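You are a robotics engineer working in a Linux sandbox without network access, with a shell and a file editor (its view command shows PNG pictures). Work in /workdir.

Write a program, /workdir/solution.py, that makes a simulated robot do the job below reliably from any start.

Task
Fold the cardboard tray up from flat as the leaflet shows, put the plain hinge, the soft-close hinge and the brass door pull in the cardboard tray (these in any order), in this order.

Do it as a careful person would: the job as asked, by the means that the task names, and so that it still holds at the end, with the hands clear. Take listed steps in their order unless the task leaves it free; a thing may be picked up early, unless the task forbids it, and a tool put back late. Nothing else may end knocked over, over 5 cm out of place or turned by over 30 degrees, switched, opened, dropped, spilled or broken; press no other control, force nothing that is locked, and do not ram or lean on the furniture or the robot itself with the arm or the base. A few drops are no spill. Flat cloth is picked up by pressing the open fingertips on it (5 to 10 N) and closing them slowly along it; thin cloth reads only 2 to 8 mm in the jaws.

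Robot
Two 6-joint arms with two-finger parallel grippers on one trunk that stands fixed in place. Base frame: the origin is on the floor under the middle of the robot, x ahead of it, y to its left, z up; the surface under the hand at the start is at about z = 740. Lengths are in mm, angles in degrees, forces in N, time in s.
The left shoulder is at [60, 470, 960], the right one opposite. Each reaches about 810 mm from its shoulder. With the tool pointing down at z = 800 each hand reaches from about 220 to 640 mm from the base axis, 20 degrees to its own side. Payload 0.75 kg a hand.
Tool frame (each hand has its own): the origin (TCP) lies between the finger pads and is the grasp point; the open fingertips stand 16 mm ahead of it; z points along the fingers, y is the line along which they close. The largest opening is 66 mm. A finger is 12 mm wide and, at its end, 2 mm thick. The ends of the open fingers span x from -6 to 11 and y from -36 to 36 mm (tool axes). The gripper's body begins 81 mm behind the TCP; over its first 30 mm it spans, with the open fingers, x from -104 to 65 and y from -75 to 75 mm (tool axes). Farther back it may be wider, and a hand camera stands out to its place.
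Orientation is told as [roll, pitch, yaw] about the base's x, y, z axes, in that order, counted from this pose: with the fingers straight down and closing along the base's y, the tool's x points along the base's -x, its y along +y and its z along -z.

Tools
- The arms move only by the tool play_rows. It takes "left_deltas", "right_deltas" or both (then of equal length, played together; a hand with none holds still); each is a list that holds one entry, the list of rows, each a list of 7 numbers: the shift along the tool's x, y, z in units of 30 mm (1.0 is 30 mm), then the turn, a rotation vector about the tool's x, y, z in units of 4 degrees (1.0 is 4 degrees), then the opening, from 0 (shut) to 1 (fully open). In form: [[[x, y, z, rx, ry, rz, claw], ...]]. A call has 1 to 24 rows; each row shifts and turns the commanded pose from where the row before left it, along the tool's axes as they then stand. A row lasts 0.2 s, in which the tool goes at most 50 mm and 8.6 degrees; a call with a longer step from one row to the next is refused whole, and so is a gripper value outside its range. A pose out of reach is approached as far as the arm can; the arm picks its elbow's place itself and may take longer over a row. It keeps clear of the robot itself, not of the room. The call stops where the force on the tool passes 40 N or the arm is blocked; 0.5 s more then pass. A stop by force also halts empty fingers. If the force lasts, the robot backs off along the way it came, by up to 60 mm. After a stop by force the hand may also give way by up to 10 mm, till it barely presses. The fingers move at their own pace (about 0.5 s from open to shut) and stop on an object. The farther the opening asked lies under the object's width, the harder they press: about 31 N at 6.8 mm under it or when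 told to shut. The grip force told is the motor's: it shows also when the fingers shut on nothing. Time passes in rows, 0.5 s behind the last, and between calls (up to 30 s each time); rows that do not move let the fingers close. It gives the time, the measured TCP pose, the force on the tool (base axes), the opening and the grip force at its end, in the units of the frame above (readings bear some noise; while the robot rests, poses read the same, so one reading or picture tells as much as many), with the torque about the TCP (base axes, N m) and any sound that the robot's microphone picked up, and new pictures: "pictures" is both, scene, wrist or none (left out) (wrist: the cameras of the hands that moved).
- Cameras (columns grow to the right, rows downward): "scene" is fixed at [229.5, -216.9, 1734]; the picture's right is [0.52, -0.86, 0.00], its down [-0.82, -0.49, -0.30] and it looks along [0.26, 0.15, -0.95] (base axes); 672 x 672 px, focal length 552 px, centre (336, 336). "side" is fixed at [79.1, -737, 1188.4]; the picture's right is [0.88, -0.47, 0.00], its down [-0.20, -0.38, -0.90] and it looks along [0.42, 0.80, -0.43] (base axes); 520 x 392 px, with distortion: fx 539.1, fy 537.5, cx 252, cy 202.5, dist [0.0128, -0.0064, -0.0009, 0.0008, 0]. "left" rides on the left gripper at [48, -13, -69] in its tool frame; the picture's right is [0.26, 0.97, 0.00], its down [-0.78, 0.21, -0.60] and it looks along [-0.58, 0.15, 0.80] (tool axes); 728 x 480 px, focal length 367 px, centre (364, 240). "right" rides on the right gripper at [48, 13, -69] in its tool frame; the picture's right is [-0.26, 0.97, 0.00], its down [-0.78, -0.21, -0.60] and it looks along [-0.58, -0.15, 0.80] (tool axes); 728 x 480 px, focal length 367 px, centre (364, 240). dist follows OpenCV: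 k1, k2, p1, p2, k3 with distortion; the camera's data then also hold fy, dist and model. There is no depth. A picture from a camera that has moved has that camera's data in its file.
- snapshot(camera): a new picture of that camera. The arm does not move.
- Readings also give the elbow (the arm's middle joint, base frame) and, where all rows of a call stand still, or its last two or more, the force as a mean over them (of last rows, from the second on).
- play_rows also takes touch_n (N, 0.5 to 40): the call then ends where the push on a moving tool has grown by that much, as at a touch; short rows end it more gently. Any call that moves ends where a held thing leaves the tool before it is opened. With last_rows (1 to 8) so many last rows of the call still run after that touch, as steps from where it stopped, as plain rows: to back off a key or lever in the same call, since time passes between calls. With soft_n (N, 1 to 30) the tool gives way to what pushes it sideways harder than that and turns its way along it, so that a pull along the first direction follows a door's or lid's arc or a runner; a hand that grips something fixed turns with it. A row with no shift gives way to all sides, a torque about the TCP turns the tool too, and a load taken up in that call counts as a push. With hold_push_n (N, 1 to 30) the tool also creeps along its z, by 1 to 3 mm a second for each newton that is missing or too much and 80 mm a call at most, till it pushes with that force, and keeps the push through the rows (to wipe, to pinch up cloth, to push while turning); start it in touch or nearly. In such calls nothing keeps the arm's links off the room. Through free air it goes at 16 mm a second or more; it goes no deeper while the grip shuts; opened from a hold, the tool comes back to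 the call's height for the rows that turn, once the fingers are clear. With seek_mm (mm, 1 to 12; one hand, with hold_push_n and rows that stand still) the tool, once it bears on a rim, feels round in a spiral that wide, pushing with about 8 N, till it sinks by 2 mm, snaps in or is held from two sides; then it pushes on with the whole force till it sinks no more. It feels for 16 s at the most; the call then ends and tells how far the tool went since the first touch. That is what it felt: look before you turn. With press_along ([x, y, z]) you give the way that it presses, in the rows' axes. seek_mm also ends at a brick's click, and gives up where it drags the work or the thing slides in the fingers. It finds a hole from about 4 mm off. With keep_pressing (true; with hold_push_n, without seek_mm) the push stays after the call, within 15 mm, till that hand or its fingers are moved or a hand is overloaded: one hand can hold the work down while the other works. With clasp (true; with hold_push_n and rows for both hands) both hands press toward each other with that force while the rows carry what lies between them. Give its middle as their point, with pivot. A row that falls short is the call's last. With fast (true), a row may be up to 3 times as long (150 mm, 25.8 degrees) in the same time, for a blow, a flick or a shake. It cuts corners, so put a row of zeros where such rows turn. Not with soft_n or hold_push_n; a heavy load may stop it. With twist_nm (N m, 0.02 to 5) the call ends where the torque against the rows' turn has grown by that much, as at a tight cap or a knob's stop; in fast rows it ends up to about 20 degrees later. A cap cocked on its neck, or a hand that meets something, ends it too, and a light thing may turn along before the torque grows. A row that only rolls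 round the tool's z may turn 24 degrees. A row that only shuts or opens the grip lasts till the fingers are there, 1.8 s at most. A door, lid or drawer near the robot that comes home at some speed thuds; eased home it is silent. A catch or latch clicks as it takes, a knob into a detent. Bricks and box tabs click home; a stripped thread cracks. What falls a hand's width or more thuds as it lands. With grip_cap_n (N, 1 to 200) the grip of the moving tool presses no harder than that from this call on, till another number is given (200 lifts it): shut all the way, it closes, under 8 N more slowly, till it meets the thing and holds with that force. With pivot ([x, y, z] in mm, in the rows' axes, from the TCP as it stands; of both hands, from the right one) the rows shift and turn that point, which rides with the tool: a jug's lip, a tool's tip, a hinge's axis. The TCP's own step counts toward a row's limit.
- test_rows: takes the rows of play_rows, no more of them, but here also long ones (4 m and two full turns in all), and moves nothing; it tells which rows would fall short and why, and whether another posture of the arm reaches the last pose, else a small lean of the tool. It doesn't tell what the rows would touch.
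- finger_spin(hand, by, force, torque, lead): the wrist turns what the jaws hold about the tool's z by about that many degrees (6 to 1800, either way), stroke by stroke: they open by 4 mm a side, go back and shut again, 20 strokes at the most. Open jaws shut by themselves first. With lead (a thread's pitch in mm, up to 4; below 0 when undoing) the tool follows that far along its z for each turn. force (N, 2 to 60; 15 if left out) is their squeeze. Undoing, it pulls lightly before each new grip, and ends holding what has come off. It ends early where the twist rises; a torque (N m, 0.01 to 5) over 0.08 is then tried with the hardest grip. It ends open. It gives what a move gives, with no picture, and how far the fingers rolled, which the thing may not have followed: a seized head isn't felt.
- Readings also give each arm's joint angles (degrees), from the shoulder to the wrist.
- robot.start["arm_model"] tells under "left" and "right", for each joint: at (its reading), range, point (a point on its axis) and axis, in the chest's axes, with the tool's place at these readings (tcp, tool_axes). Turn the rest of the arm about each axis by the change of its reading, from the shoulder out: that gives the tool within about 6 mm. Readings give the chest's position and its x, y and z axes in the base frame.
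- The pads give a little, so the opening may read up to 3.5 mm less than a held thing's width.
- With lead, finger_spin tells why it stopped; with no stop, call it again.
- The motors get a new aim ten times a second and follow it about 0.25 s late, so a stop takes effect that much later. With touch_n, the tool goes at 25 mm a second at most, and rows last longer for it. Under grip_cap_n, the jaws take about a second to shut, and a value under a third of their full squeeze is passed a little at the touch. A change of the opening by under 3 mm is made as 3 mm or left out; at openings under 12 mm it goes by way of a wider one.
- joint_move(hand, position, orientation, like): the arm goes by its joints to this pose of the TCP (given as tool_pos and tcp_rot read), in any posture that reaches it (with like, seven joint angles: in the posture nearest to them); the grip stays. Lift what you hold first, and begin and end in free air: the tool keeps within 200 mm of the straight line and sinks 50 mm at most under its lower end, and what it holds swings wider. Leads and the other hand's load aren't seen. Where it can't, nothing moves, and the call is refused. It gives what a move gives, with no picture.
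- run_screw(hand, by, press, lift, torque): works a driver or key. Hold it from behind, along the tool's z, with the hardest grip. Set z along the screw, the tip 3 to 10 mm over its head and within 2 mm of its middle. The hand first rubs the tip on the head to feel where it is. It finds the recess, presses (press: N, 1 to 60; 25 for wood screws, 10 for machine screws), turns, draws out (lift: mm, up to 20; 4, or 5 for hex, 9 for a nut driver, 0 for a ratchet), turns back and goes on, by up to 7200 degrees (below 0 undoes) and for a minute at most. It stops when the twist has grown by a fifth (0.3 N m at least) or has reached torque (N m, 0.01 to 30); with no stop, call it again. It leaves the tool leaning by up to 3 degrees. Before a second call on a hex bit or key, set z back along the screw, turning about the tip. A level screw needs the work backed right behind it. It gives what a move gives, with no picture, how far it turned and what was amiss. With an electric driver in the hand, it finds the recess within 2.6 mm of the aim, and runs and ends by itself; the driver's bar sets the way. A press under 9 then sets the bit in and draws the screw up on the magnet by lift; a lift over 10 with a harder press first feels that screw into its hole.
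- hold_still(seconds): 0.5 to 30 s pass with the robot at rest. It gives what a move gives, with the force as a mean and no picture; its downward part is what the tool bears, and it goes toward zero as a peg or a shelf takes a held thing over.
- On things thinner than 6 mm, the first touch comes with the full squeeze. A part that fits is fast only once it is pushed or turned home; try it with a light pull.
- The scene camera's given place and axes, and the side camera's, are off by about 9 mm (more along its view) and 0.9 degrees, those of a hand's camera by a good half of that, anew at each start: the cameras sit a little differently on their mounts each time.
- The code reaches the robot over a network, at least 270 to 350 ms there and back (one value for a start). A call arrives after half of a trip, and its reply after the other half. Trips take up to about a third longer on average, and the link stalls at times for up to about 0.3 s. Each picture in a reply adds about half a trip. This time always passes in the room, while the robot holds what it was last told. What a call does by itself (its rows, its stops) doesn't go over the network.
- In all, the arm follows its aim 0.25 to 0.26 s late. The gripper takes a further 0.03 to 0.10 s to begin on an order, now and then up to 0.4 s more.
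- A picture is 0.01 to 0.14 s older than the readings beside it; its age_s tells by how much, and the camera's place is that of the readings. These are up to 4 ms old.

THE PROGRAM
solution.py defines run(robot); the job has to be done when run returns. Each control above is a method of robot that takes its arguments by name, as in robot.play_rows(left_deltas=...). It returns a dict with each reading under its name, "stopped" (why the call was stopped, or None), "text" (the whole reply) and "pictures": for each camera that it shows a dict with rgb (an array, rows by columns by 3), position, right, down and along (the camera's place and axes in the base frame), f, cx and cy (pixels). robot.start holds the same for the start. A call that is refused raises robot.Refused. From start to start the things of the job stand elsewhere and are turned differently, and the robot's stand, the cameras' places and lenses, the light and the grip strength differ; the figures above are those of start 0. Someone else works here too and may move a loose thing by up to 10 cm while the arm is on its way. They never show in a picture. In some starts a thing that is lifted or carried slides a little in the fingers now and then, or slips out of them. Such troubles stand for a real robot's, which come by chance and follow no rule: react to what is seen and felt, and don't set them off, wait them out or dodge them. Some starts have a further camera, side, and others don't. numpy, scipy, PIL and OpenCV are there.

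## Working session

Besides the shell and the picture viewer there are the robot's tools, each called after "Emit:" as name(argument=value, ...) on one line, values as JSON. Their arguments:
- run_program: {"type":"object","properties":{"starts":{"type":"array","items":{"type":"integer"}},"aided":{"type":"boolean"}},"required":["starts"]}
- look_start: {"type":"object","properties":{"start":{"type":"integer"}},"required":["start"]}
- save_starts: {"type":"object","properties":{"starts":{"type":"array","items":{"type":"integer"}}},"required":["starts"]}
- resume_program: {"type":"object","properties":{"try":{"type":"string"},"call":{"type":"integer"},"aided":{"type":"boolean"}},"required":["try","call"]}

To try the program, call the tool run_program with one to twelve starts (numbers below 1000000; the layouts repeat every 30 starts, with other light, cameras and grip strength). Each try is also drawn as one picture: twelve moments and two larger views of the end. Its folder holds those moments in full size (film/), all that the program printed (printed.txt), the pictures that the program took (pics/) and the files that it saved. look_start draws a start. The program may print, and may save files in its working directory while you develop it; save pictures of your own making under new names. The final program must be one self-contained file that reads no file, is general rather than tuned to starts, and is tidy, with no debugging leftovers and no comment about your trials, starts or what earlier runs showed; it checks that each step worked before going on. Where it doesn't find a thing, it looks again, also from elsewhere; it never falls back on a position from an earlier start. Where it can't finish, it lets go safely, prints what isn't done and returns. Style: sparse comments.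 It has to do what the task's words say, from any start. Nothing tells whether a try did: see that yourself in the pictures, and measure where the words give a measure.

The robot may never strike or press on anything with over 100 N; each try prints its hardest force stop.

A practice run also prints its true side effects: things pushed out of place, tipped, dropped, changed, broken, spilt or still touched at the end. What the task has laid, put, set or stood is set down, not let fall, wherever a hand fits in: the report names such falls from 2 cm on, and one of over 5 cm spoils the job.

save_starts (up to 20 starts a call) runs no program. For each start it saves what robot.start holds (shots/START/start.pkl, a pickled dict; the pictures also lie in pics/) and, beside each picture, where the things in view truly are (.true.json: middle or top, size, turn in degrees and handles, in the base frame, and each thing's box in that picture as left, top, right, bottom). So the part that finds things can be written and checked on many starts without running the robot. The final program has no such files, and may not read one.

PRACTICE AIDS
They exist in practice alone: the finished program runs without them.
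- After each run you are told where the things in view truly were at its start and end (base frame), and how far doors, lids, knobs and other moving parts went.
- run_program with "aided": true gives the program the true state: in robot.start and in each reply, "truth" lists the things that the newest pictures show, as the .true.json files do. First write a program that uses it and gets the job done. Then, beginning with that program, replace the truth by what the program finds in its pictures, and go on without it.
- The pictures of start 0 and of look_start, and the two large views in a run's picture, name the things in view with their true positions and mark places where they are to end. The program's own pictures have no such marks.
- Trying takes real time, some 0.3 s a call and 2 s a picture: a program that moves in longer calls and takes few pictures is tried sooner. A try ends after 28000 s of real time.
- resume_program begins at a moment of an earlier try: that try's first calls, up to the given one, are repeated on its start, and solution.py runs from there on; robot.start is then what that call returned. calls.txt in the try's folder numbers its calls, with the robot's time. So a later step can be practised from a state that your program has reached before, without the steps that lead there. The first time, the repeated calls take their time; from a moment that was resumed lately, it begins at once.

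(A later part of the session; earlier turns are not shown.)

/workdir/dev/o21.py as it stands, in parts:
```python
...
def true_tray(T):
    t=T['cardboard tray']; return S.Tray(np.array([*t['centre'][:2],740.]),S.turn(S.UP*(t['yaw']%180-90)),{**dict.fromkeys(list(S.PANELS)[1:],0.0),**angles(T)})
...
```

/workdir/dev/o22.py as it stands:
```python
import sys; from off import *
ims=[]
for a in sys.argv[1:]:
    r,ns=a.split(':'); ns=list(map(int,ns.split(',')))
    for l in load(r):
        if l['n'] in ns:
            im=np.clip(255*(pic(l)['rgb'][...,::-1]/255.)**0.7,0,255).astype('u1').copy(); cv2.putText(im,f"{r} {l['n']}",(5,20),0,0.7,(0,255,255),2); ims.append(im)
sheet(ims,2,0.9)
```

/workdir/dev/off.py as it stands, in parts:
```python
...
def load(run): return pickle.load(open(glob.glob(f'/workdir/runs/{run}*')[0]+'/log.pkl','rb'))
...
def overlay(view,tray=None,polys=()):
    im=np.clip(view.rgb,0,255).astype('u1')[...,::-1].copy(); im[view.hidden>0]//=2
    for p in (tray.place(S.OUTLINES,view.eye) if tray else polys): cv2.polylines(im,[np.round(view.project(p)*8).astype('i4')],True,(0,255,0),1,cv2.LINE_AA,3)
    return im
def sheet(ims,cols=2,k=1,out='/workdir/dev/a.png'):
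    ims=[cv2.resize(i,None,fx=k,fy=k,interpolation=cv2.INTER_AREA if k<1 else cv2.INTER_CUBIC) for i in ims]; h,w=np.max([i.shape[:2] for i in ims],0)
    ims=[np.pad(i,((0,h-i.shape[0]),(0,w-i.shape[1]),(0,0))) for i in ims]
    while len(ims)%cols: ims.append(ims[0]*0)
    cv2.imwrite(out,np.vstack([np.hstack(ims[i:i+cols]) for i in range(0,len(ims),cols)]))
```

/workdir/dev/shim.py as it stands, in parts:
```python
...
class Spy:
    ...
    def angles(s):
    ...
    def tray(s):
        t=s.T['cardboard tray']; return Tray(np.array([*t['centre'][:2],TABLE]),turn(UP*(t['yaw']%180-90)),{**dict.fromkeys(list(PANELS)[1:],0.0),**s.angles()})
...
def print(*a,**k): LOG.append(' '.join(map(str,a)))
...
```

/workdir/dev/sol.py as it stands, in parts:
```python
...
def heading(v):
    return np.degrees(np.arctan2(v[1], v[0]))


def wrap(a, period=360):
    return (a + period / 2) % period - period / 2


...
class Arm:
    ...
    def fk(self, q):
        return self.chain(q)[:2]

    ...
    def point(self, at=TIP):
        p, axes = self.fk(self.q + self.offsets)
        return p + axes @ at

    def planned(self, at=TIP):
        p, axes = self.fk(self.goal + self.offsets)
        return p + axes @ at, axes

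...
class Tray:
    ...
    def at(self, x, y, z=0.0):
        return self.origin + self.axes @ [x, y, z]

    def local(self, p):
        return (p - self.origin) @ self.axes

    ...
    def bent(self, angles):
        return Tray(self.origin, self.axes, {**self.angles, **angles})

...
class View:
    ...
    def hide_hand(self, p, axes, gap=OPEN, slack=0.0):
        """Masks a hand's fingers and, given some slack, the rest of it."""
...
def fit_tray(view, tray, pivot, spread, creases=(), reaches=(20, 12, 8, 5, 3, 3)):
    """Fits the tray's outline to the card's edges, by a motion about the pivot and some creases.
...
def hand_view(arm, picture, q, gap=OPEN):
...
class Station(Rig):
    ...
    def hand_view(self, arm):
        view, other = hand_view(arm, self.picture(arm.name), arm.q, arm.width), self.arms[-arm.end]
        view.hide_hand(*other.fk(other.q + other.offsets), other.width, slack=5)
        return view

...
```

View /workdir/dev/a.png

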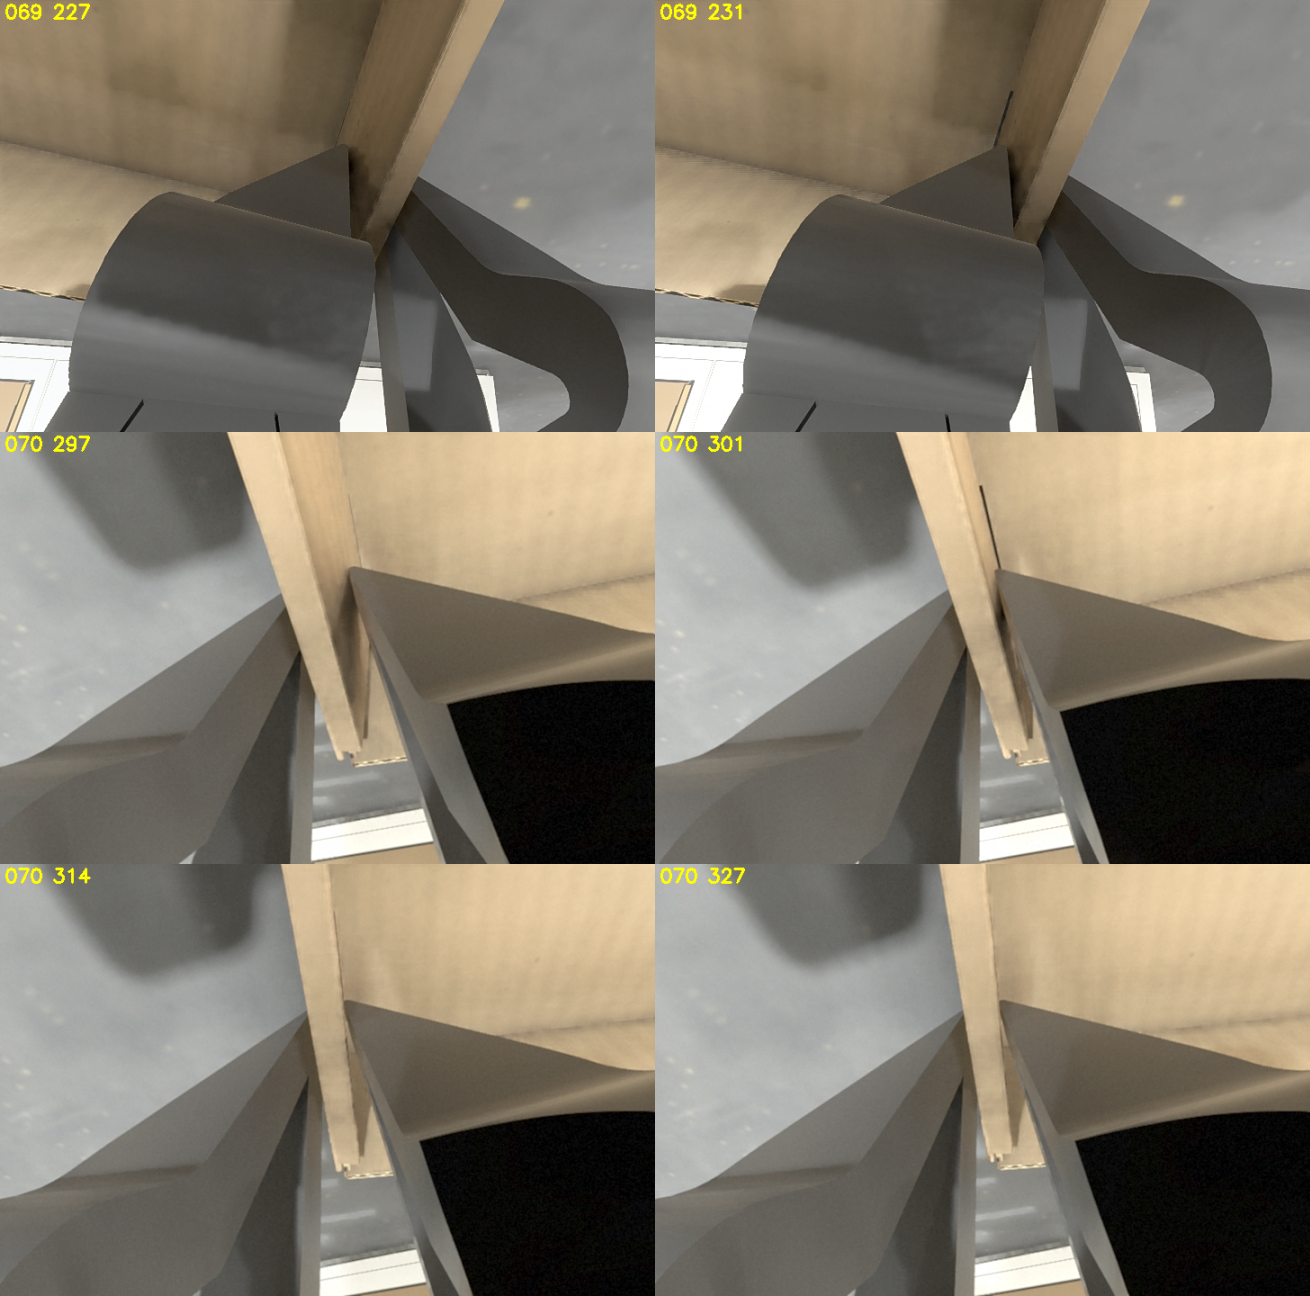

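```bash
cd /workdir/dev; cat > o23.py <<'E'
import sys; from o21 import *
r,a,b,e=sys.argv[1],int(sys.argv[2]),int(sys.argv[3]),int(sys.argv[4])
for l in load(r):
    if a<=l['n']<=b:
        j=job(l); A=angles(l['T']); t=true_tray(l['T']); h=j.arms[-e]; L=lambda p:t.local(p)*[1,e,1]
        ax=h.planned()[1]; w=j.arms[e]; wy=w.planned()[1]
        print(l['n'],l['cam'][0],[A.get((c,e)) for c in('outer','top','inner')],'holder',L(h.point()),'F',np.array(l['rep'][h.name+'_ft_force']),'tray',j.tray.local(t.at(0,e*103))*[1,e,1],f'{t.yaw-j.tray.yaw:.1f}','hand yaw',f"{S.wrap(S.heading(wy[:,0])-t.yaw,180):.1f}")
E
python3 o23.py 069 217 235 1; python3 o23.py 070 213 254 1; python3 o23.py 070 286 331 -1
```

```text
Traceback (most recent call last):
  File "/workdir/dev/o23.py", line 7, in <module>
    print(l['n'],l['cam'][0],[A.get((c,e)) for c in('outer','top','inner')],'holder',L(h.point()),'F',np.array(l['rep'][h.name+'_ft_force']),'tray',j.tray.local(t.at(0,e*103))*[1,e,1],f'{t.yaw-j.tray.yaw:.1f}','hand yaw',f"{S.wrap(S.heading(wy[:,0])-t.yaw,180):.1f}")
                                                                                                               ~~~~~~~~^^^^^^^^^^^^^^^^^^^^
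KeyError: 'right_ft_force'
Traceback (most recent call last):
  File "/workdir/dev/o23.py", line 7, in <module>
    print(l['n'],l['cam'][0],[A.get((c,e)) for c in('outer','top','inner')],'holder',L(h.point()),'F',np.array(l['rep'][h.name+'_ft_force']),'tray',j.tray.local(t.at(0,e*103))*[1,e,1],f'{t.yaw-j.tray.yaw:.1f}','hand yaw',f"{S.wrap(S.heading(wy[:,0])-t.yaw,180):.1f}")
                                                                                                               ~~~~~~~~^^^^^^^^^^^^^^^^^^^^
KeyError: 'right_ft_force'
Traceback (most recent call last):
  File "/workdir/dev/o23.py", line 7, in <module>
    print(l['n'],l['cam'][0],[A.get((c,e)) for c in('outer','top','inner')],'holder',L(h.point()),'F',np.array(l['rep'][h.name+'_ft_force']),'tray',j.tray.local(t.at(0,e*103))*[1,e,1],f'{t.yaw-j.tray.yaw:.1f}','hand yaw',f"{S.wrap(S.heading(wy[:,0])-t.yaw,180):.1f}")
                                                                                                               ~~~~~~~~^^^^^^^^^^^^^^^^^^^^
KeyError: 'left_ft_force'
```

```bash
cd /workdir/dev; python3 o22.py 069:223 070:216,229,242,293,306,319
```

```text
(no output)
```

View /workdir/dev/a.png

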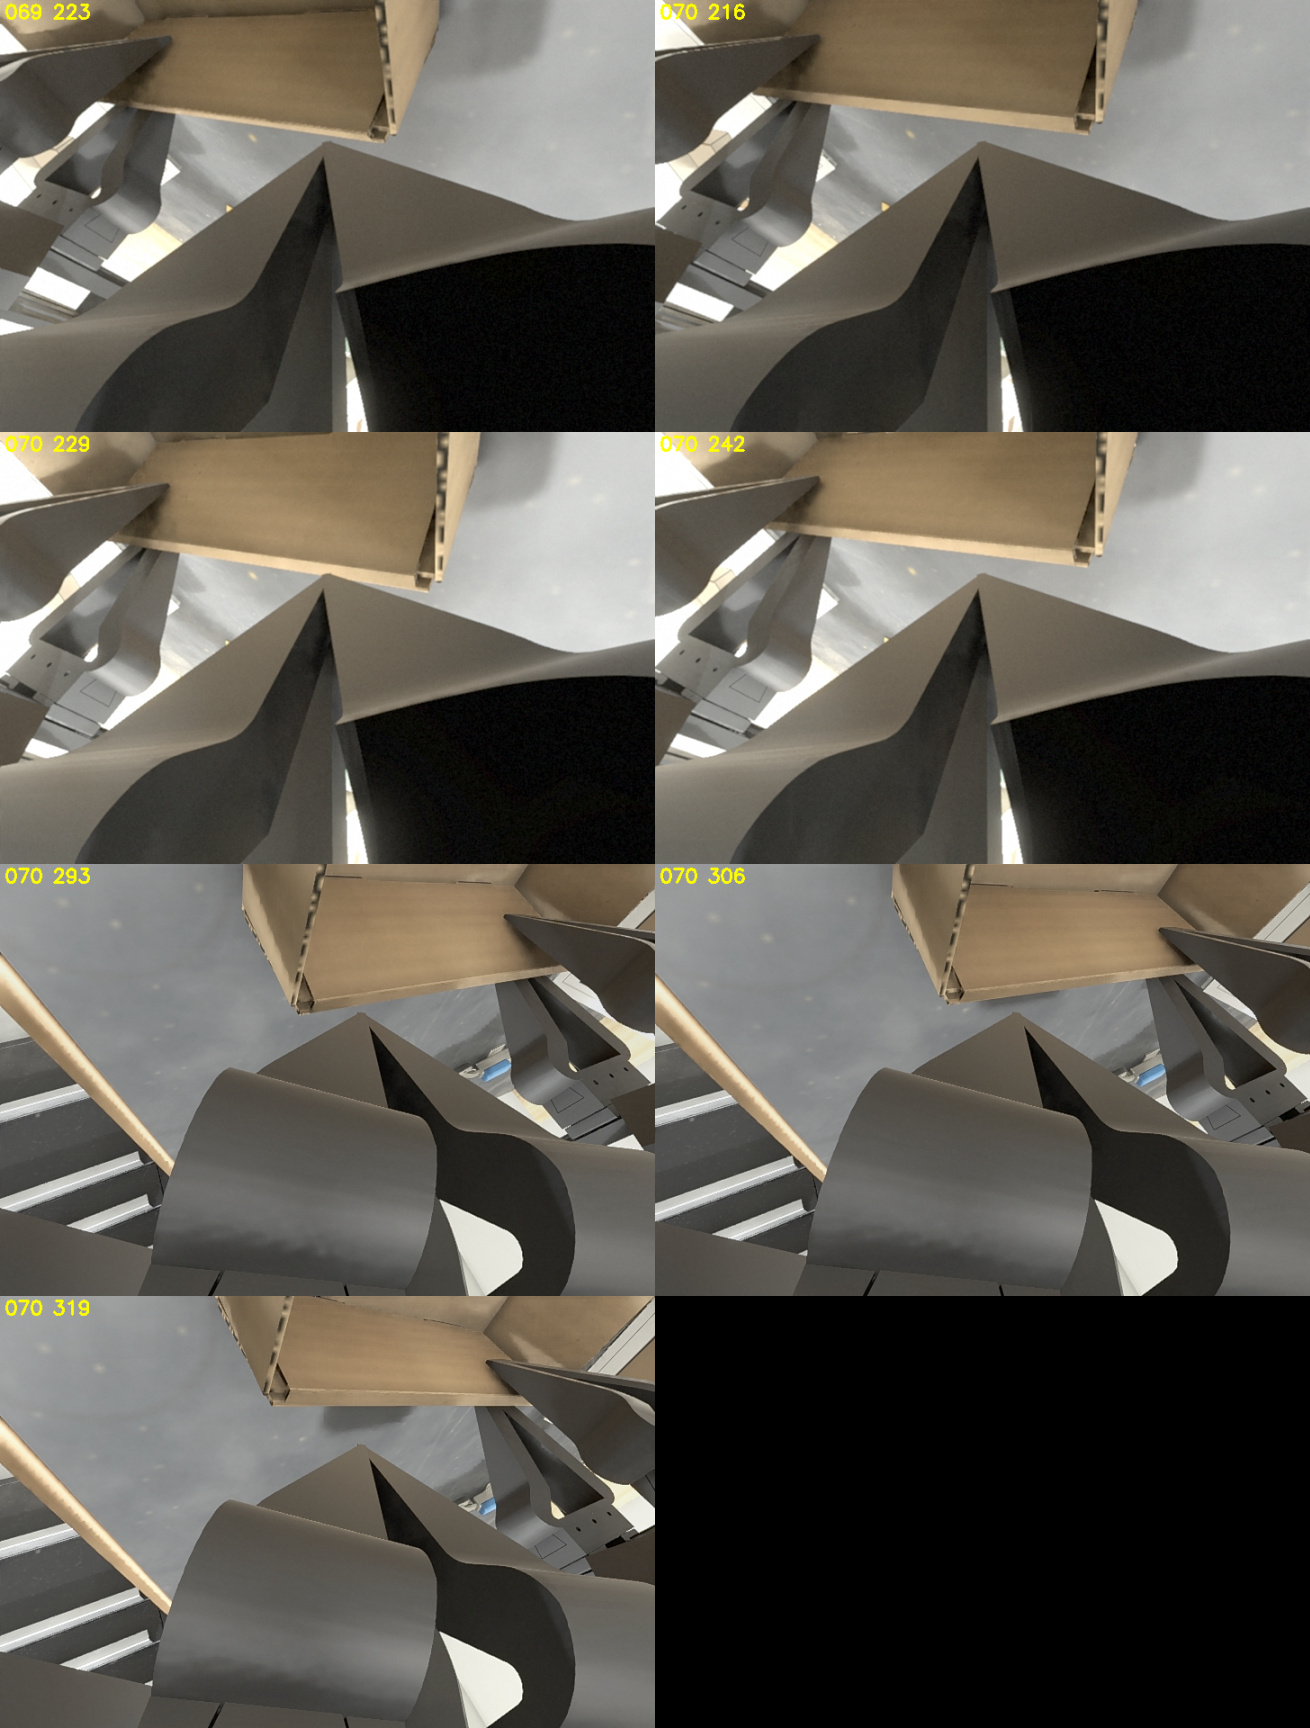

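```bash
cd /workdir/dev; sed -i "s/'F',np.array(l\['rep'\]\[h.name+'_ft_force'\]),//" o23.py; python3 o23.py 069 220 235 1; echo; python3 o23.py 070 215 254 1; echo; python3 o23.py 070 292 331 -1
```

```text
220 l [90.0, 57.8, 118.2] holder [-59.   10.7  68.3] tray [  5.5 104.    0. ] -0.1 hand yaw 0.1
222 l [90.0, 57.8, 118.2] holder [-61.9 101.   68.4] tray [  7.3 103.9   0. ] -1.1 hand yaw 1.1
223 r [90.0, 57.8, 118.2] holder [-61.9 101.   68.4] tray [  7.3 103.9   0. ] -1.1 hand yaw 1.1
225 l [90.0, 58.0, 118.2] holder [-62.2 104.7  59.1] tray [  8.3 104.1   0. ] -1.1 hand yaw 1.1
227 l [90.5, 73.2, 104.1] holder [-63.2 102.3  56.2] tray [  8.3 104.1   0. ] -1.1 hand yaw 1.1
229 l [90.5, 76.2, 104.1] holder [-63.8 102.   56.1] tray [  8.3 104.1   0. ] -1.1 hand yaw 0.6
231 l [90.5, 87.9, 92.6] holder [-63.4 102.1  55. ] tray [  7.4 103.    0. ] -1.1 hand yaw 0.6
233 l [89.8, 88.9, 91.6] holder [-61.8  99.4  60.1] tray [  7.4 103.    0. ] -1.1 hand yaw 0.5
235 l [89.5, 88.9, 91.6] holder [-59.9  13.6  78.6] tray [  8.6 102.1   0. ] -1.1 hand yaw 0.5

215 l [89.1, 78.8, 91.5] holder [-49.7 104.1  70.8] tray [ -2.7 102.8  -0. ] 0.5 hand yaw -0.5
216 r [89.1, 78.8, 91.5] holder [-49.7 104.1  70.8] tray [ -2.7 102.8  -0. ] 0.5 hand yaw -0.5
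218 l [89.1, 81.1, 89.5] holder [-49.5 105.8  57. ] tray [ -3.  103.5  -0. ] -0.5 hand yaw 0.5
220 l [89.1, 82.3, 88.3] holder [-50.4 105.   55.9] tray [ -3.  103.5  -0. ] -0.5 hand yaw 0.5
222 l [89.5, 81.4, 89.2] holder [-50.  104.7  55.8] tray [ -3.  103.5  -0. ] -0.5 hand yaw 0.3
224 l [89.4, 81.6, 89.1] holder [-50.1 104.2  55.5] tray [ -3.  103.5  -0. ] -0.5 hand yaw 0.3
226 l [89.1, 81.9, 89.0] holder [-49.  102.2  60. ] tray [ -3.  103.5  -0. ] -0.5 hand yaw 0.3
228 l [89.1, 81.4, 89.4] holder [-49.2 100.   64.8] tray [ -3.2 104.4  -0. ] -0.5 hand yaw 0.5
229 r [89.1, 81.4, 89.3] holder [-49.2 100.   64.8] tray [ -3.2 104.4  -0. ] -0.5 hand yaw 0.5
231 l [89.1, 81.4, 89.2] holder [-48.7 111.3  64.9] tray [ -2.2 104.6  -0. ] -0.5 hand yaw 0.5
233 l [89.5, 81.1, 89.7] holder [-55.3 108.5  56.7] tray [ -2.  103.6  -0. ] -0.5 hand yaw 0.5
235 l [89.5, 79.6, 92.0] holder [-55.5 108.4  56.8] tray [ -2.  103.6  -0. ] -0.5 hand yaw 0.4
237 l [90.5, 77.2, 94.4] holder [-55.3 107.3  56.7] tray [ -2.  103.6  -0. ] -0.5 hand yaw 0.4
239 l [90.0, 66.5, 113.5] holder [-54.1 111.   69.7] tray [-1.5 99.7 -0. ] -0.5 hand yaw 0.2
241 l [89.3, 75.8, 98.6] holder [-49.3 105.1  68.4] tray [ -2.4 100.8  -0. ] 0.5 hand yaw -0.6
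242 r [89.3, 75.8, 98.6] holder [-49.3 105.1  68.4] tray [ -2.4 100.8  -0. ] 0.5 hand yaw -0.6
244 l [89.3, 75.7, 98.6] holder [-48.9 104.3  62.6] tray [ -2.4 100.8  -0. ] 0.5 hand yaw -0.6
246 l [89.3, 76.9, 97.2] holder [-54.4 102.6  55.5] tray [ -2.4 100.8  -0. ] 0.5 hand yaw -0.6
248 l [89.3, 76.9, 97.3] holder [-53.4 102.7  55.4] tray [ -3.4 100.6  -0. ] 0.5 hand yaw -0.7
250 l [90.1, 75.4, 98.7] holder [-55.2 100.7  55.1] tray [ -1.6 100.6  -0. ] -0.5 hand yaw 0.3
252 l [90.1, 74.4, 100.8] holder [-55.2 103.2  69.4] tray [-1.5 99.7 -0. ] -0.5 hand yaw 0.2
254 l [89.8, 72.2, 108.0] holder [-55.3  12.6  78.8] tray [-2.1 98.8 -0. ] 0.5 hand yaw -0.6

292 r [89.2, 76.7, 94.9] holder [-54.1 104.7  70.7] tray [ -0.2 102.    0. ] -0.3 hand yaw 0.3
293 l [89.2, 76.7, 94.9] holder [-54.1 104.7  70.7] tray [ -0.2 102.    0. ] -0.3 hand yaw 0.3
295 r [89.2, 78.3, 93.5] holder [-54.6 113.4  57.6] tray [  2.7 100.6   0. ] -0.3 hand yaw 0.3
297 r [89.8, 77.8, 94.6] holder [-56.6 115.6  52.7] tray [ 2.9 99.   0. ] -2.3 hand yaw 2.3
299 r [90.3, 73.5, 106.8] holder [-57.4 114.9  52. ] tray [ 2.6 98.3  0. ] -1.3 hand yaw 0.9
301 r [90.5, 73.3, 106.9] holder [-57.8 115.2  51.8] tray [ 2.5 97.3  0. ] -1.3 hand yaw 0.8
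303 r [89.7, 74.3, 106.0] holder [-56.7 115.4  58.2] tray [ 1.5 97.4  0. ] -1.3 hand yaw 0.9
305 r [89.6, 73.5, 105.3] holder [-54.4 106.8  67.1] tray [ 2.4 98.6  0. ] -0.3 hand yaw 0.5
306 l [89.6, 73.5, 105.3] holder [-54.4 106.8  67.1] tray [ 2.4 98.6  0. ] -0.3 hand yaw 0.5
308 r [89.6, 73.5, 105.3] holder [-53.4 113.4  61.3] tray [ 2.4 98.6  0. ] -0.3 hand yaw 0.4
310 r [89.6, 73.7, 104.0] holder [-58.7 118.4  46.8] tray [ 1.3 94.6  0. ] -6.3 hand yaw 6.4
312 r [89.7, 74.3, 103.8] holder [-57.4 118.2  45.8] tray [-0.4 95.4  0. ] -7.3 hand yaw 7.3
314 r [90.5, 75.4, 104.9] holder [-62.6 119.8  39. ] tray [-1.3 94.   0. ] -8.3 hand yaw 8.3
316 r [89.6, 78.1, 102.3] holder [-64.5 116.5  50.3] tray [ 0.3 94.8  0. ] -6.3 hand yaw 6.1
318 r [89.5, 78.9, 100.2] holder [-46.4 114.1  70.2] tray [-1.4 95.5  0. ] -7.3 hand yaw 7.5
319 l [89.5, 78.9, 100.2] holder [-46.4 114.1  70.2] tray [-1.4 95.5  0. ] -7.3 hand yaw 7.5
321 r [89.5, 78.9, 100.2] holder [-49.2 116.2  58.8] tray [-1.4 95.5  0. ] -7.3 hand yaw 7.5
323 r [89.5, 80.6, 98.5] holder [-57.1 118.8  49.5] tray [-1.1 93.5  0. ] -9.3 hand yaw 9.5
325 r [89.6, 81.5, 98.9] holder [-59.7 117.4  45.1] tray [-1.4 93.1  0. ] -8.3 hand yaw 7.2
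327 r [90.5, 80.9, 99.5] holder [-62.2 118.9  40.4] tray [-3.2 92.8  0. ] -9.3 hand yaw 8.7
329 r [89.6, 81.8, 98.6] holder [-66.  115.3  50. ] tray [-2.5 94.7  0. ] -7.3 hand yaw 6.8
331 r [89.6, 82.2, 98.2] holder [-66.9  10.8  63. ] tray [ -0.6 100.2   0. ] 0.7 hand yaw -0.5
```

```bash
cd /workdir/dev; cat > o24.py <<'E'
import sys; from o21 import *
ims=[]
for a in sys.argv[1:]:
  r,ns=a.split(':'); ns=list(map(int,ns.split(',')))
  for l in load(r):
    if l['n'] in ns:
        e=-1 if l['cam']=='left' else 1; j=job(l); A=angles(l['T']); t=true_tray(l['T']); h=j.arms[-e]
        v=j.hand_view(h); ridge=j.tray.at(-53,e*103,56); out=[]
        for top,inner in ((55,119),(A['top',e],A['inner',e])):
            m=j.tray.bent({('outer',e):90,('top',e):top,('inner',e):inner})
            seen,share,cov=S.fit_tray(v,m,ridge,S.SPREAD,[('wall',-1)]); found=j.tray.local(seen.at(*j.tray.local(ridge)))-j.tray.local(ridge)
            out+=[f's{share:.2f}',found*[1,e,1],f"w{seen.angles['wall',-1]:.0f}/{A['wall',-1]:.0f}"]
        print(r,l['n'],*out,'true',(j.tray.local(t.at(-53,e*103,56))-j.tray.local(ridge))*[1,e,1],'eye',j.tray.local(v.eye)*[1,e,1],'tip',j.tray.local(h.point())*[1,e,1],np.sqrt(np.diag(cov))[:3])
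        im=overlay(v,seen); ims.append(im[:260,100:600])
sheet(ims,3,1.0)
E
python3 o24.py 069:223 070:216,229,242,293,306
```

```text
069 223 s0.00 [0. 0. 0.] w83/86 s0.00 [0. 0. 0.] w83/86 true [7.3 1.9 0. ] eye [-92.6  46.  114.8] tip [-54.7 103.1  68.4] [5.  5.  1.2]
070 216 s0.91 [-0.8  1.2  0.4] w87/86 s0.94 [-0.7  1.4  0.4] w87/86 true [-2.7 -0.7 -0. ] eye [-90.1  46.2 117. ] tip [-52.4 103.4  70.7] [0.3 0.6 0.6]
070 229 s0.92 [-0.9  2.9 -0.2] w87/86 s0.92 [-0.9  3.  -0.1] w87/86 true [-3.2  1.9 -0. ] eye [-90.5  44.9 111.1] tip [-52.4 101.9  64.7] [0.5 1.1 1. ]
070 242 s0.94 [-0.2 -0.5 -1. ] w87/86 s0.94 [-0.1 -0.4 -1. ] w87/86 true [-2.4 -2.7 -0. ] eye [-90.   45.3 114.3] tip [-51.7 102.4  68.3] [0.3 0.6 0.6]
070 293 s0.89 [6.  5.  1.1] w88/86 s0.92 [6.  5.  1.2] w88/86 true [-0.2 -1.3  0. ] eye [-107.1   37.5  119.8] tip [-54.2 103.3  70.8] [0.4 1.  1. ]
070 306 s0.00 [ 0. -0.  0.] w85/86 s0.00 [ 0. -0.  0.] w85/86 true [ 2.4 -4.7  0. ] eye [-105.2   36.7  116.5] tip [-52.  102.1  67.2] [5.  5.  1.2]
```

View /workdir/dev/a.png

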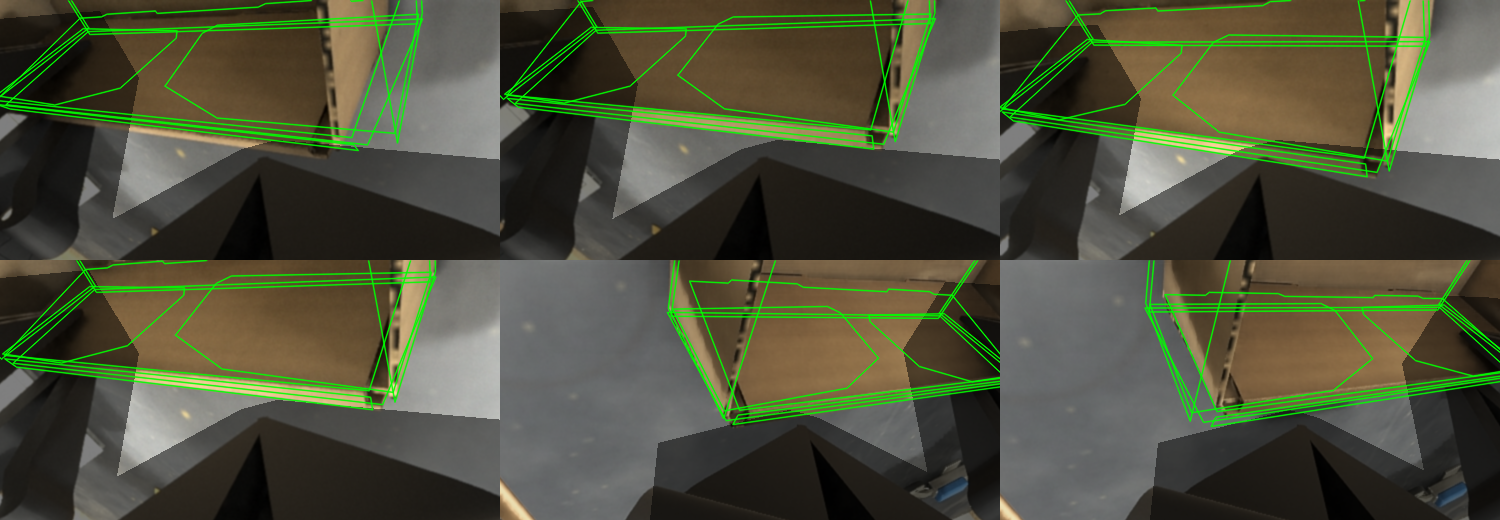

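```bash
cd /workdir/dev; cat > o25.py <<'E'
import sys; from o21 import *
for r in sys.argv[1:]:
  k=0
  for l in load(r):
    if l['cam']!='scene' and l['tag']=='' and l['n']>150:
        e=-1 if l['cam']=='left' else 1; j=job(l); h=j.arms[-e]
        if j.tray.local(h.point())[1]*e<90 or h.width>3: continue
        A=angles(l['T']); t=true_tray(l['T'])
        v=S.hand_view(h,pic(l),h.q,h.width); o=j.arms[e]; v.hide_hand(*o.fk(o.q+o.offsets),o.width,slack=0.01*0); ridge=j.tray.at(-53,e*103,56); out=[]
        true=(j.tray.local(t.at(-53,e*103,56))-j.tray.local(ridge))*[1,e,1]
        for sp in (S.SPREAD,[6,6,6,1,1,2]):
            m=j.tray.bent({('outer',e):90,('top',e):55,('inner',e):119})
            seen,share,cov=S.fit_tray(v,m,ridge,sp,[('wall',-1)]); found=j.tray.local(seen.at(*j.tray.local(ridge)))-j.tray.local(ridge)
            out+=[f's{share:.2f}',found*[1,e,1]-true]
        T=l['T']['cardboard tray']
        print(r[-8:],l['n'],e,*out,np.sqrt(np.diag(cov))[:3],'z',T['centre'][2],T['tilt'])
        k+=1
        if k>5: break
E
python3 o25.py 069 070 068_start1{46,20,31,28,41,44,21} 059_start{5,17,20} 057_start{13,15,21,24}
```

```text
069 223 1 s0.00 [-7.3 -1.9 -0. ] s0.00 [-7.3 -1.9 -0. ] [6. 6. 6.] z 743.0 1
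070 216 1 s0.92 [1.9 1.8 0.6] s0.95 [1.8 2.1 0.3] [0.3 0.9 0.9] z 742.0 1
070 229 1 s0.97 [ 2.5  1.6 -0.7] s0.97 [ 2.7  1.1 -0.2] [0.3 1.7 1.5] z 741.0 0
070 242 1 s0.95 [ 2.3  2.2 -1. ] s0.95 [ 2.2  2.7 -1.5] [0.3 0.9 0.9] z 741.0 0
070 293 -1 s0.84 [6.2 6.3 1.2] s0.90 [4.5 3.3 4.5] [0.3 0.9 0.9] z 744.0 2
070 306 -1 s0.95 [2.3 1.3 0.7] s1.00 [ 2.5  2.4 -0.3] [0.3 1.  0.9] z 741.0 0
070 319 -1 s0.00 [ 0.9 14.2 -0. ] s0.00 [ 0.9 14.2 -0. ] [6. 6. 6.] z 741.0 0
start146 210 1 s0.95 [ 2.6  2.3 -1. ] s0.97 [ 2.6  2.7 -1.4] [0.3 1.1 1.1] z 741.0 0
start146 217 1 s0.97 [ 3.   2.3 -1.2] s0.97 [ 3.1  2.  -1. ] [0.4 1.4 1.4] z 741.0 0
start146 224 1 s0.94 [ 1.5  1.9 -0.8] s0.94 [ 1.7  1.8 -0.7] [0.3 1.5 1.5] z 741.0 0
start146 255 1 s0.91 [ 2.6  1.6 -0.8] s0.92 [ 2.9  2.1 -1.3] [0.3 1.5 1.5] z 741.0 0
start146 262 1 s0.92 [1.5 1.8 0.2] s0.95 [ 2.1  3.5 -1.6] [0.5 1.2 1.2] z 741.0 0
start146 269 1 s0.89 [ 2.5  4.  -0.4] s0.97 [ 2.5  3.9 -0.3] [0.4 1.4 1.4] z 741.0 0
start120 244 1 s0.95 [-5.4  4.   0.4] s0.86 [-5.4  3.9  0.5] [0.4 1.  1. ] z 741.0 0
start120 251 1 s0.80 [-5.1  5.   0.9] s0.88 [-5.2  4.7  1.4] [0.4 1.2 1.1] z 741.0 0
start120 258 1 s0.95 [-5.3  5.4  0.7] s0.97 [-5.3  5.1  1. ] [0.4 1.2 1.1] z 741.0 0
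start120 289 1 s0.97 [-4.3  4.7  0.2] s0.98 [-4.3  4.7  0.1] [0.4 0.9 0.9] z 741.0 0
start120 296 1 s0.97 [-4.1  5.7  0.7] s0.90 [-4.1  5.5  0.9] [0.4 1.1 1.1] z 741.0 0
start120 303 1 s0.90 [-4.4  5.   0.8] s0.93 [-4.4  4.9  1. ] [0.4 1.  1. ] z 741.0 0
start131 324 1 s0.92 [-0.3  2.5  0.1] s0.95 [-0.4  3.  -0.4] [0.3 1.5 1.4] z 741.0 0
start131 362 -1 s0.94 [ 1.5 -2.2 -0.8] s0.91 [ 1.5 -1.3 -1.7] [0.2 1.  0.9] z 741.0 0
start131 370 -1 s0.93 [ 1.3 -1.9 -0.9] s0.93 [ 1.2 -0.8 -2.1] [0.3 1.1 1.1] z 741.0 0
start131 377 -1 s0.94 [ 1.5 -2.3 -0.7] s0.92 [ 1.3 -1.7 -1.3] [0.5 1.4 1.4] z 741.0 0
start128 241 1 s0.94 [ 5.4 -1.2 -1.1] s0.96 [ 5.4 -0.1 -2.1] [0.3 1.  0.9] z 741.0 0
start128 279 -1 s0.82 [ 4.9  2.3 -0.8] s0.83 [ 5.   2.6 -1. ] [0.2 1.  0.7] z 741.0 0
start141 236 1 s0.92 [1.5 1.6 0.1] s0.92 [ 1.5  2.6 -0.9] [0.4 1.  0.8] z 741.0 0
start141 273 -1 s0.93 [-1.   0.8 -0.4] s0.94 [-0.7  1.6 -1.2] [0.2 0.8 0.8] z 741.0 0
start144 254 1 s0.91 [-2.8 -0.4  0.4] s0.89 [-2.8 -0.5  0.5] [0.3 0.9 0.7] z 741.0 0
start144 292 -1 s0.98 [-1.6  3.9  1.2] s0.98 [-1.6  3.9  1.1] [0.2 0.9 0.8] z 741.0 0
start121 244 1 s0.98 [ 2.   2.  -2.4] s0.96 [ 2.1  3.4 -3.8] [0.3 0.9 0.8] z 741.0 0
start121 282 -1 s0.87 [ 5.4 -2.3  1.1] s0.90 [ 5.2 -2.8  1.5] [0.2 0.9 0.8] z 741.0 0
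start121 290 -1 s0.88 [ 5.8 -2.1  1.7] s0.83 [ 5.7 -1.9  1.4] [0.2 0.9 0.8] z 741.0 0
start121 297 -1 s0.00 [10.5 -4.3  0.4] s0.00 [10.5 -4.3  0.4] [6. 6. 6.] z 741.0 0
9_start5 236 1 s0.97 [ 3.6 -1.8 -0.5] s0.97 [ 3.7 -0.9 -1.4] [0.4 1.1 1.1] z 741.0 0
9_start5 243 1 s0.97 [ 3.  -1.5 -0.4] s0.97 [ 2.9 -0.8 -1.4] [0.4 1.1 1.1] z 741.0 0
9_start5 250 1 s0.95 [ 2.5 -2.2 -0.4] s0.95 [ 2.5 -1.2 -1.4] [0.4 1.1 1.1] z 741.0 0
9_start5 287 -1 s0.93 [-0.4  4.5  1.1] s0.91 [-0.5  4.7  0.9] [0.2 1.  0.8] z 741.0 0
_start17 259 1 s0.95 [-9.   6.  -1.1] s0.95 [-9.   7.  -2.2] [0.4 1.  1. ] z 741.0 0
_start17 296 -1 s0.86 [-8.2  3.2  0.9] s0.85 [-9.2  0.6  3.6] [0.2 1.1 1. ] z 741.0 0
_start20 253 1 s0.91 [ 2.5  2.2 -0.3] s0.98 [ 2.6  3.1 -1.2] [0.5 1.1 1.1] z 741.0 0
_start20 290 -1 s0.84 [ 0.6 -4.2 -1.3] s0.96 [ 1.6 -1.6 -4.1] [0.2 1.  1. ] z 741.0 0
_start20 297 -1 s0.94 [ 2.3 -2.4 -1.9] s0.98 [ 2.6 -1.1 -3.3] [0.2 1.1 1.1] z 741.0 0
_start13 222 1 s0.00 [-1.8 -4.1  0.4] s0.00 [-1.8 -4.1  0.4] [6. 6. 6.] z 741.0 0
_start13 259 -1 s0.98 [-0.2  4.5 -0.6] s0.96 [-0.1  5.1 -1.1] [0.2 1.1 0.9] z 741.0 0
_start15 264 1 s0.92 [-5.  -1.3  0.7] s0.93 [-5.7 -2.5  2.2] [0.6 1.2 1.6] z 743.0 1
_start15 301 -1 s0.88 [-3.4  1.2  0.2] s0.98 [-3.4  2.5 -0.9] [0.2 1.1 1. ] z 741.0 0
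_start21 230 1 s0.91 [-0.3  1.8 -0.2] s0.83 [-0.3  2.2 -0.5] [0.4 1.2 1.1] z 741.0 0
_start21 266 -1 s0.80 [-0.1  0.3 -0.1] s0.82 [-0.   0.4 -0.2] [0.2 1.1 0.9] z 741.0 0
_start21 274 -1 s0.79 [ 0.9  0.2 -0.1] s0.77 [ 1.1  1.5 -1.1] [0.2 1.2 1. ] z 741.0 0
_start24 229 1 s0.98 [-1.8 -1.4 -0. ] s0.98 [-1.8 -1.2 -0.3] [0.3 0.9 0.8] z 741.0 0
_start24 267 -1 s0.86 [-1.  5.  1.] s0.93 [-1.4  4.1  2. ] [0.2 1.  1. ] z 741.0 0
_start24 275 -1 s0.92 [-0.9  4.8  1.5] s0.92 [-1.   4.6  1.5] [0.2 1.  1. ] z 741.0 0
_start24 282 -1 s0.92 [-1.3  4.9  1.6] s0.92 [-1.5  4.6  1.9] [0.3 1.2 1.2] z 741.0 0
```

```bash
cd /workdir/dev; cat > o26.py <<'E'
import sys; from o21 import *
for a in sys.argv[1:]:
  r,ns=a.split(':'); ns=list(map(int,ns.split(',')))
  for l in load(r):
    if l['n'] in ns:
        e=-1 if l['cam']=='left' else 1; j=job(l); h=j.arms[-e]; t=true_tray(l['T']); out=[]
        v=j.hand_view(h); ridge=j.tray.at(-53,e*103,56); true=(j.tray.local(t.at(-53,e*103,56))-j.tray.local(ridge))*[1,e,1]
        for re_ in ((20,12,8,5,3,3),(45,30,20,12,8,5,3,3)):
            m=j.tray.bent({('outer',e):90,('top',e):65,('inner',e):113})
            seen,share,cov=S.fit_tray(v,m,ridge,S.SPREAD,[('wall',-1)],re_); found=j.tray.local(seen.at(*j.tray.local(ridge)))-j.tray.local(ridge)
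            out+=[f's{share:.2f}',found*[1,e,1]-true]
        print(r,l['n'],*out)
E
python3 o26.py 069:223 070:216,229,242,306,319 068_start121:244,282,290,297 057_start13:222,259 068_start131:324,362,370,377 068_start146:307 059_start17:259,296
```

```text
069 223 s0.00 [-7.3 -1.9 -0. ] s0.00 [-7.3 -1.9 -0. ]
070 216 s0.94 [2.  1.9 0.4] s0.94 [2.  2.  0.4]
070 229 s0.92 [ 2.3  1.  -0.2] s0.92 [ 2.3  1.1 -0.2]
070 242 s0.94 [ 2.3  2.2 -0.9] s0.94 [ 2.3  2.2 -1. ]
070 306 s0.00 [-2.4  4.7 -0. ] s0.95 [2.4 1.6 0.5]
070 319 s0.00 [ 0.9 14.2 -0. ] s0.90 [2.9 2.5 0.1]
068_start121 244 s0.95 [ 2.   2.1 -2.4] s0.94 [ 2.1  2.3 -2.6]
068_start121 282 s0.91 [ 5.9 -1.4  0.3] s0.88 [ 5.8 -1.4  0.3]
068_start121 290 s0.82 [ 6.4 -0.4  0.2] s0.85 [ 6.4 -0.2  0.1]
068_start121 297 s0.00 [10.5 -4.3  0.4] s0.89 [ 5.4 -0.1  0.3]
057_start13 222 s0.00 [-1.8 -4.1  0.4] s0.92 [5.3 1.1 1.3]
057_start13 259 s0.96 [-0.3  4.4 -0.5] s0.96 [-0.3  4.4 -0.5]
068_start131 324 s0.94 [-0.3  2.5  0.1] s0.94 [-0.3  2.5  0.1]
068_start131 362 s0.93 [ 1.5 -2.2 -0.7] s0.93 [ 1.5 -2.2 -0.7]
068_start131 370 s0.93 [ 1.3 -2.  -0.8] s0.93 [ 1.3 -2.  -0.7]
068_start131 377 s0.00 [ 8.  -2.4  0.1] s0.96 [ 1.4 -2.3 -0.6]
068_start146 307 s0.00 [-2.4  1.4  0.2] s0.96 [ 3.4  1.6 -0. ]
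059_start17 259 s0.94 [-9.3  5.4 -0.5] s0.94 [-9.2  5.4 -0.5]
059_start17 296 s0.95 [-8.3  3.2  0.8] s0.95 [-8.3  3.2  0.8]
```

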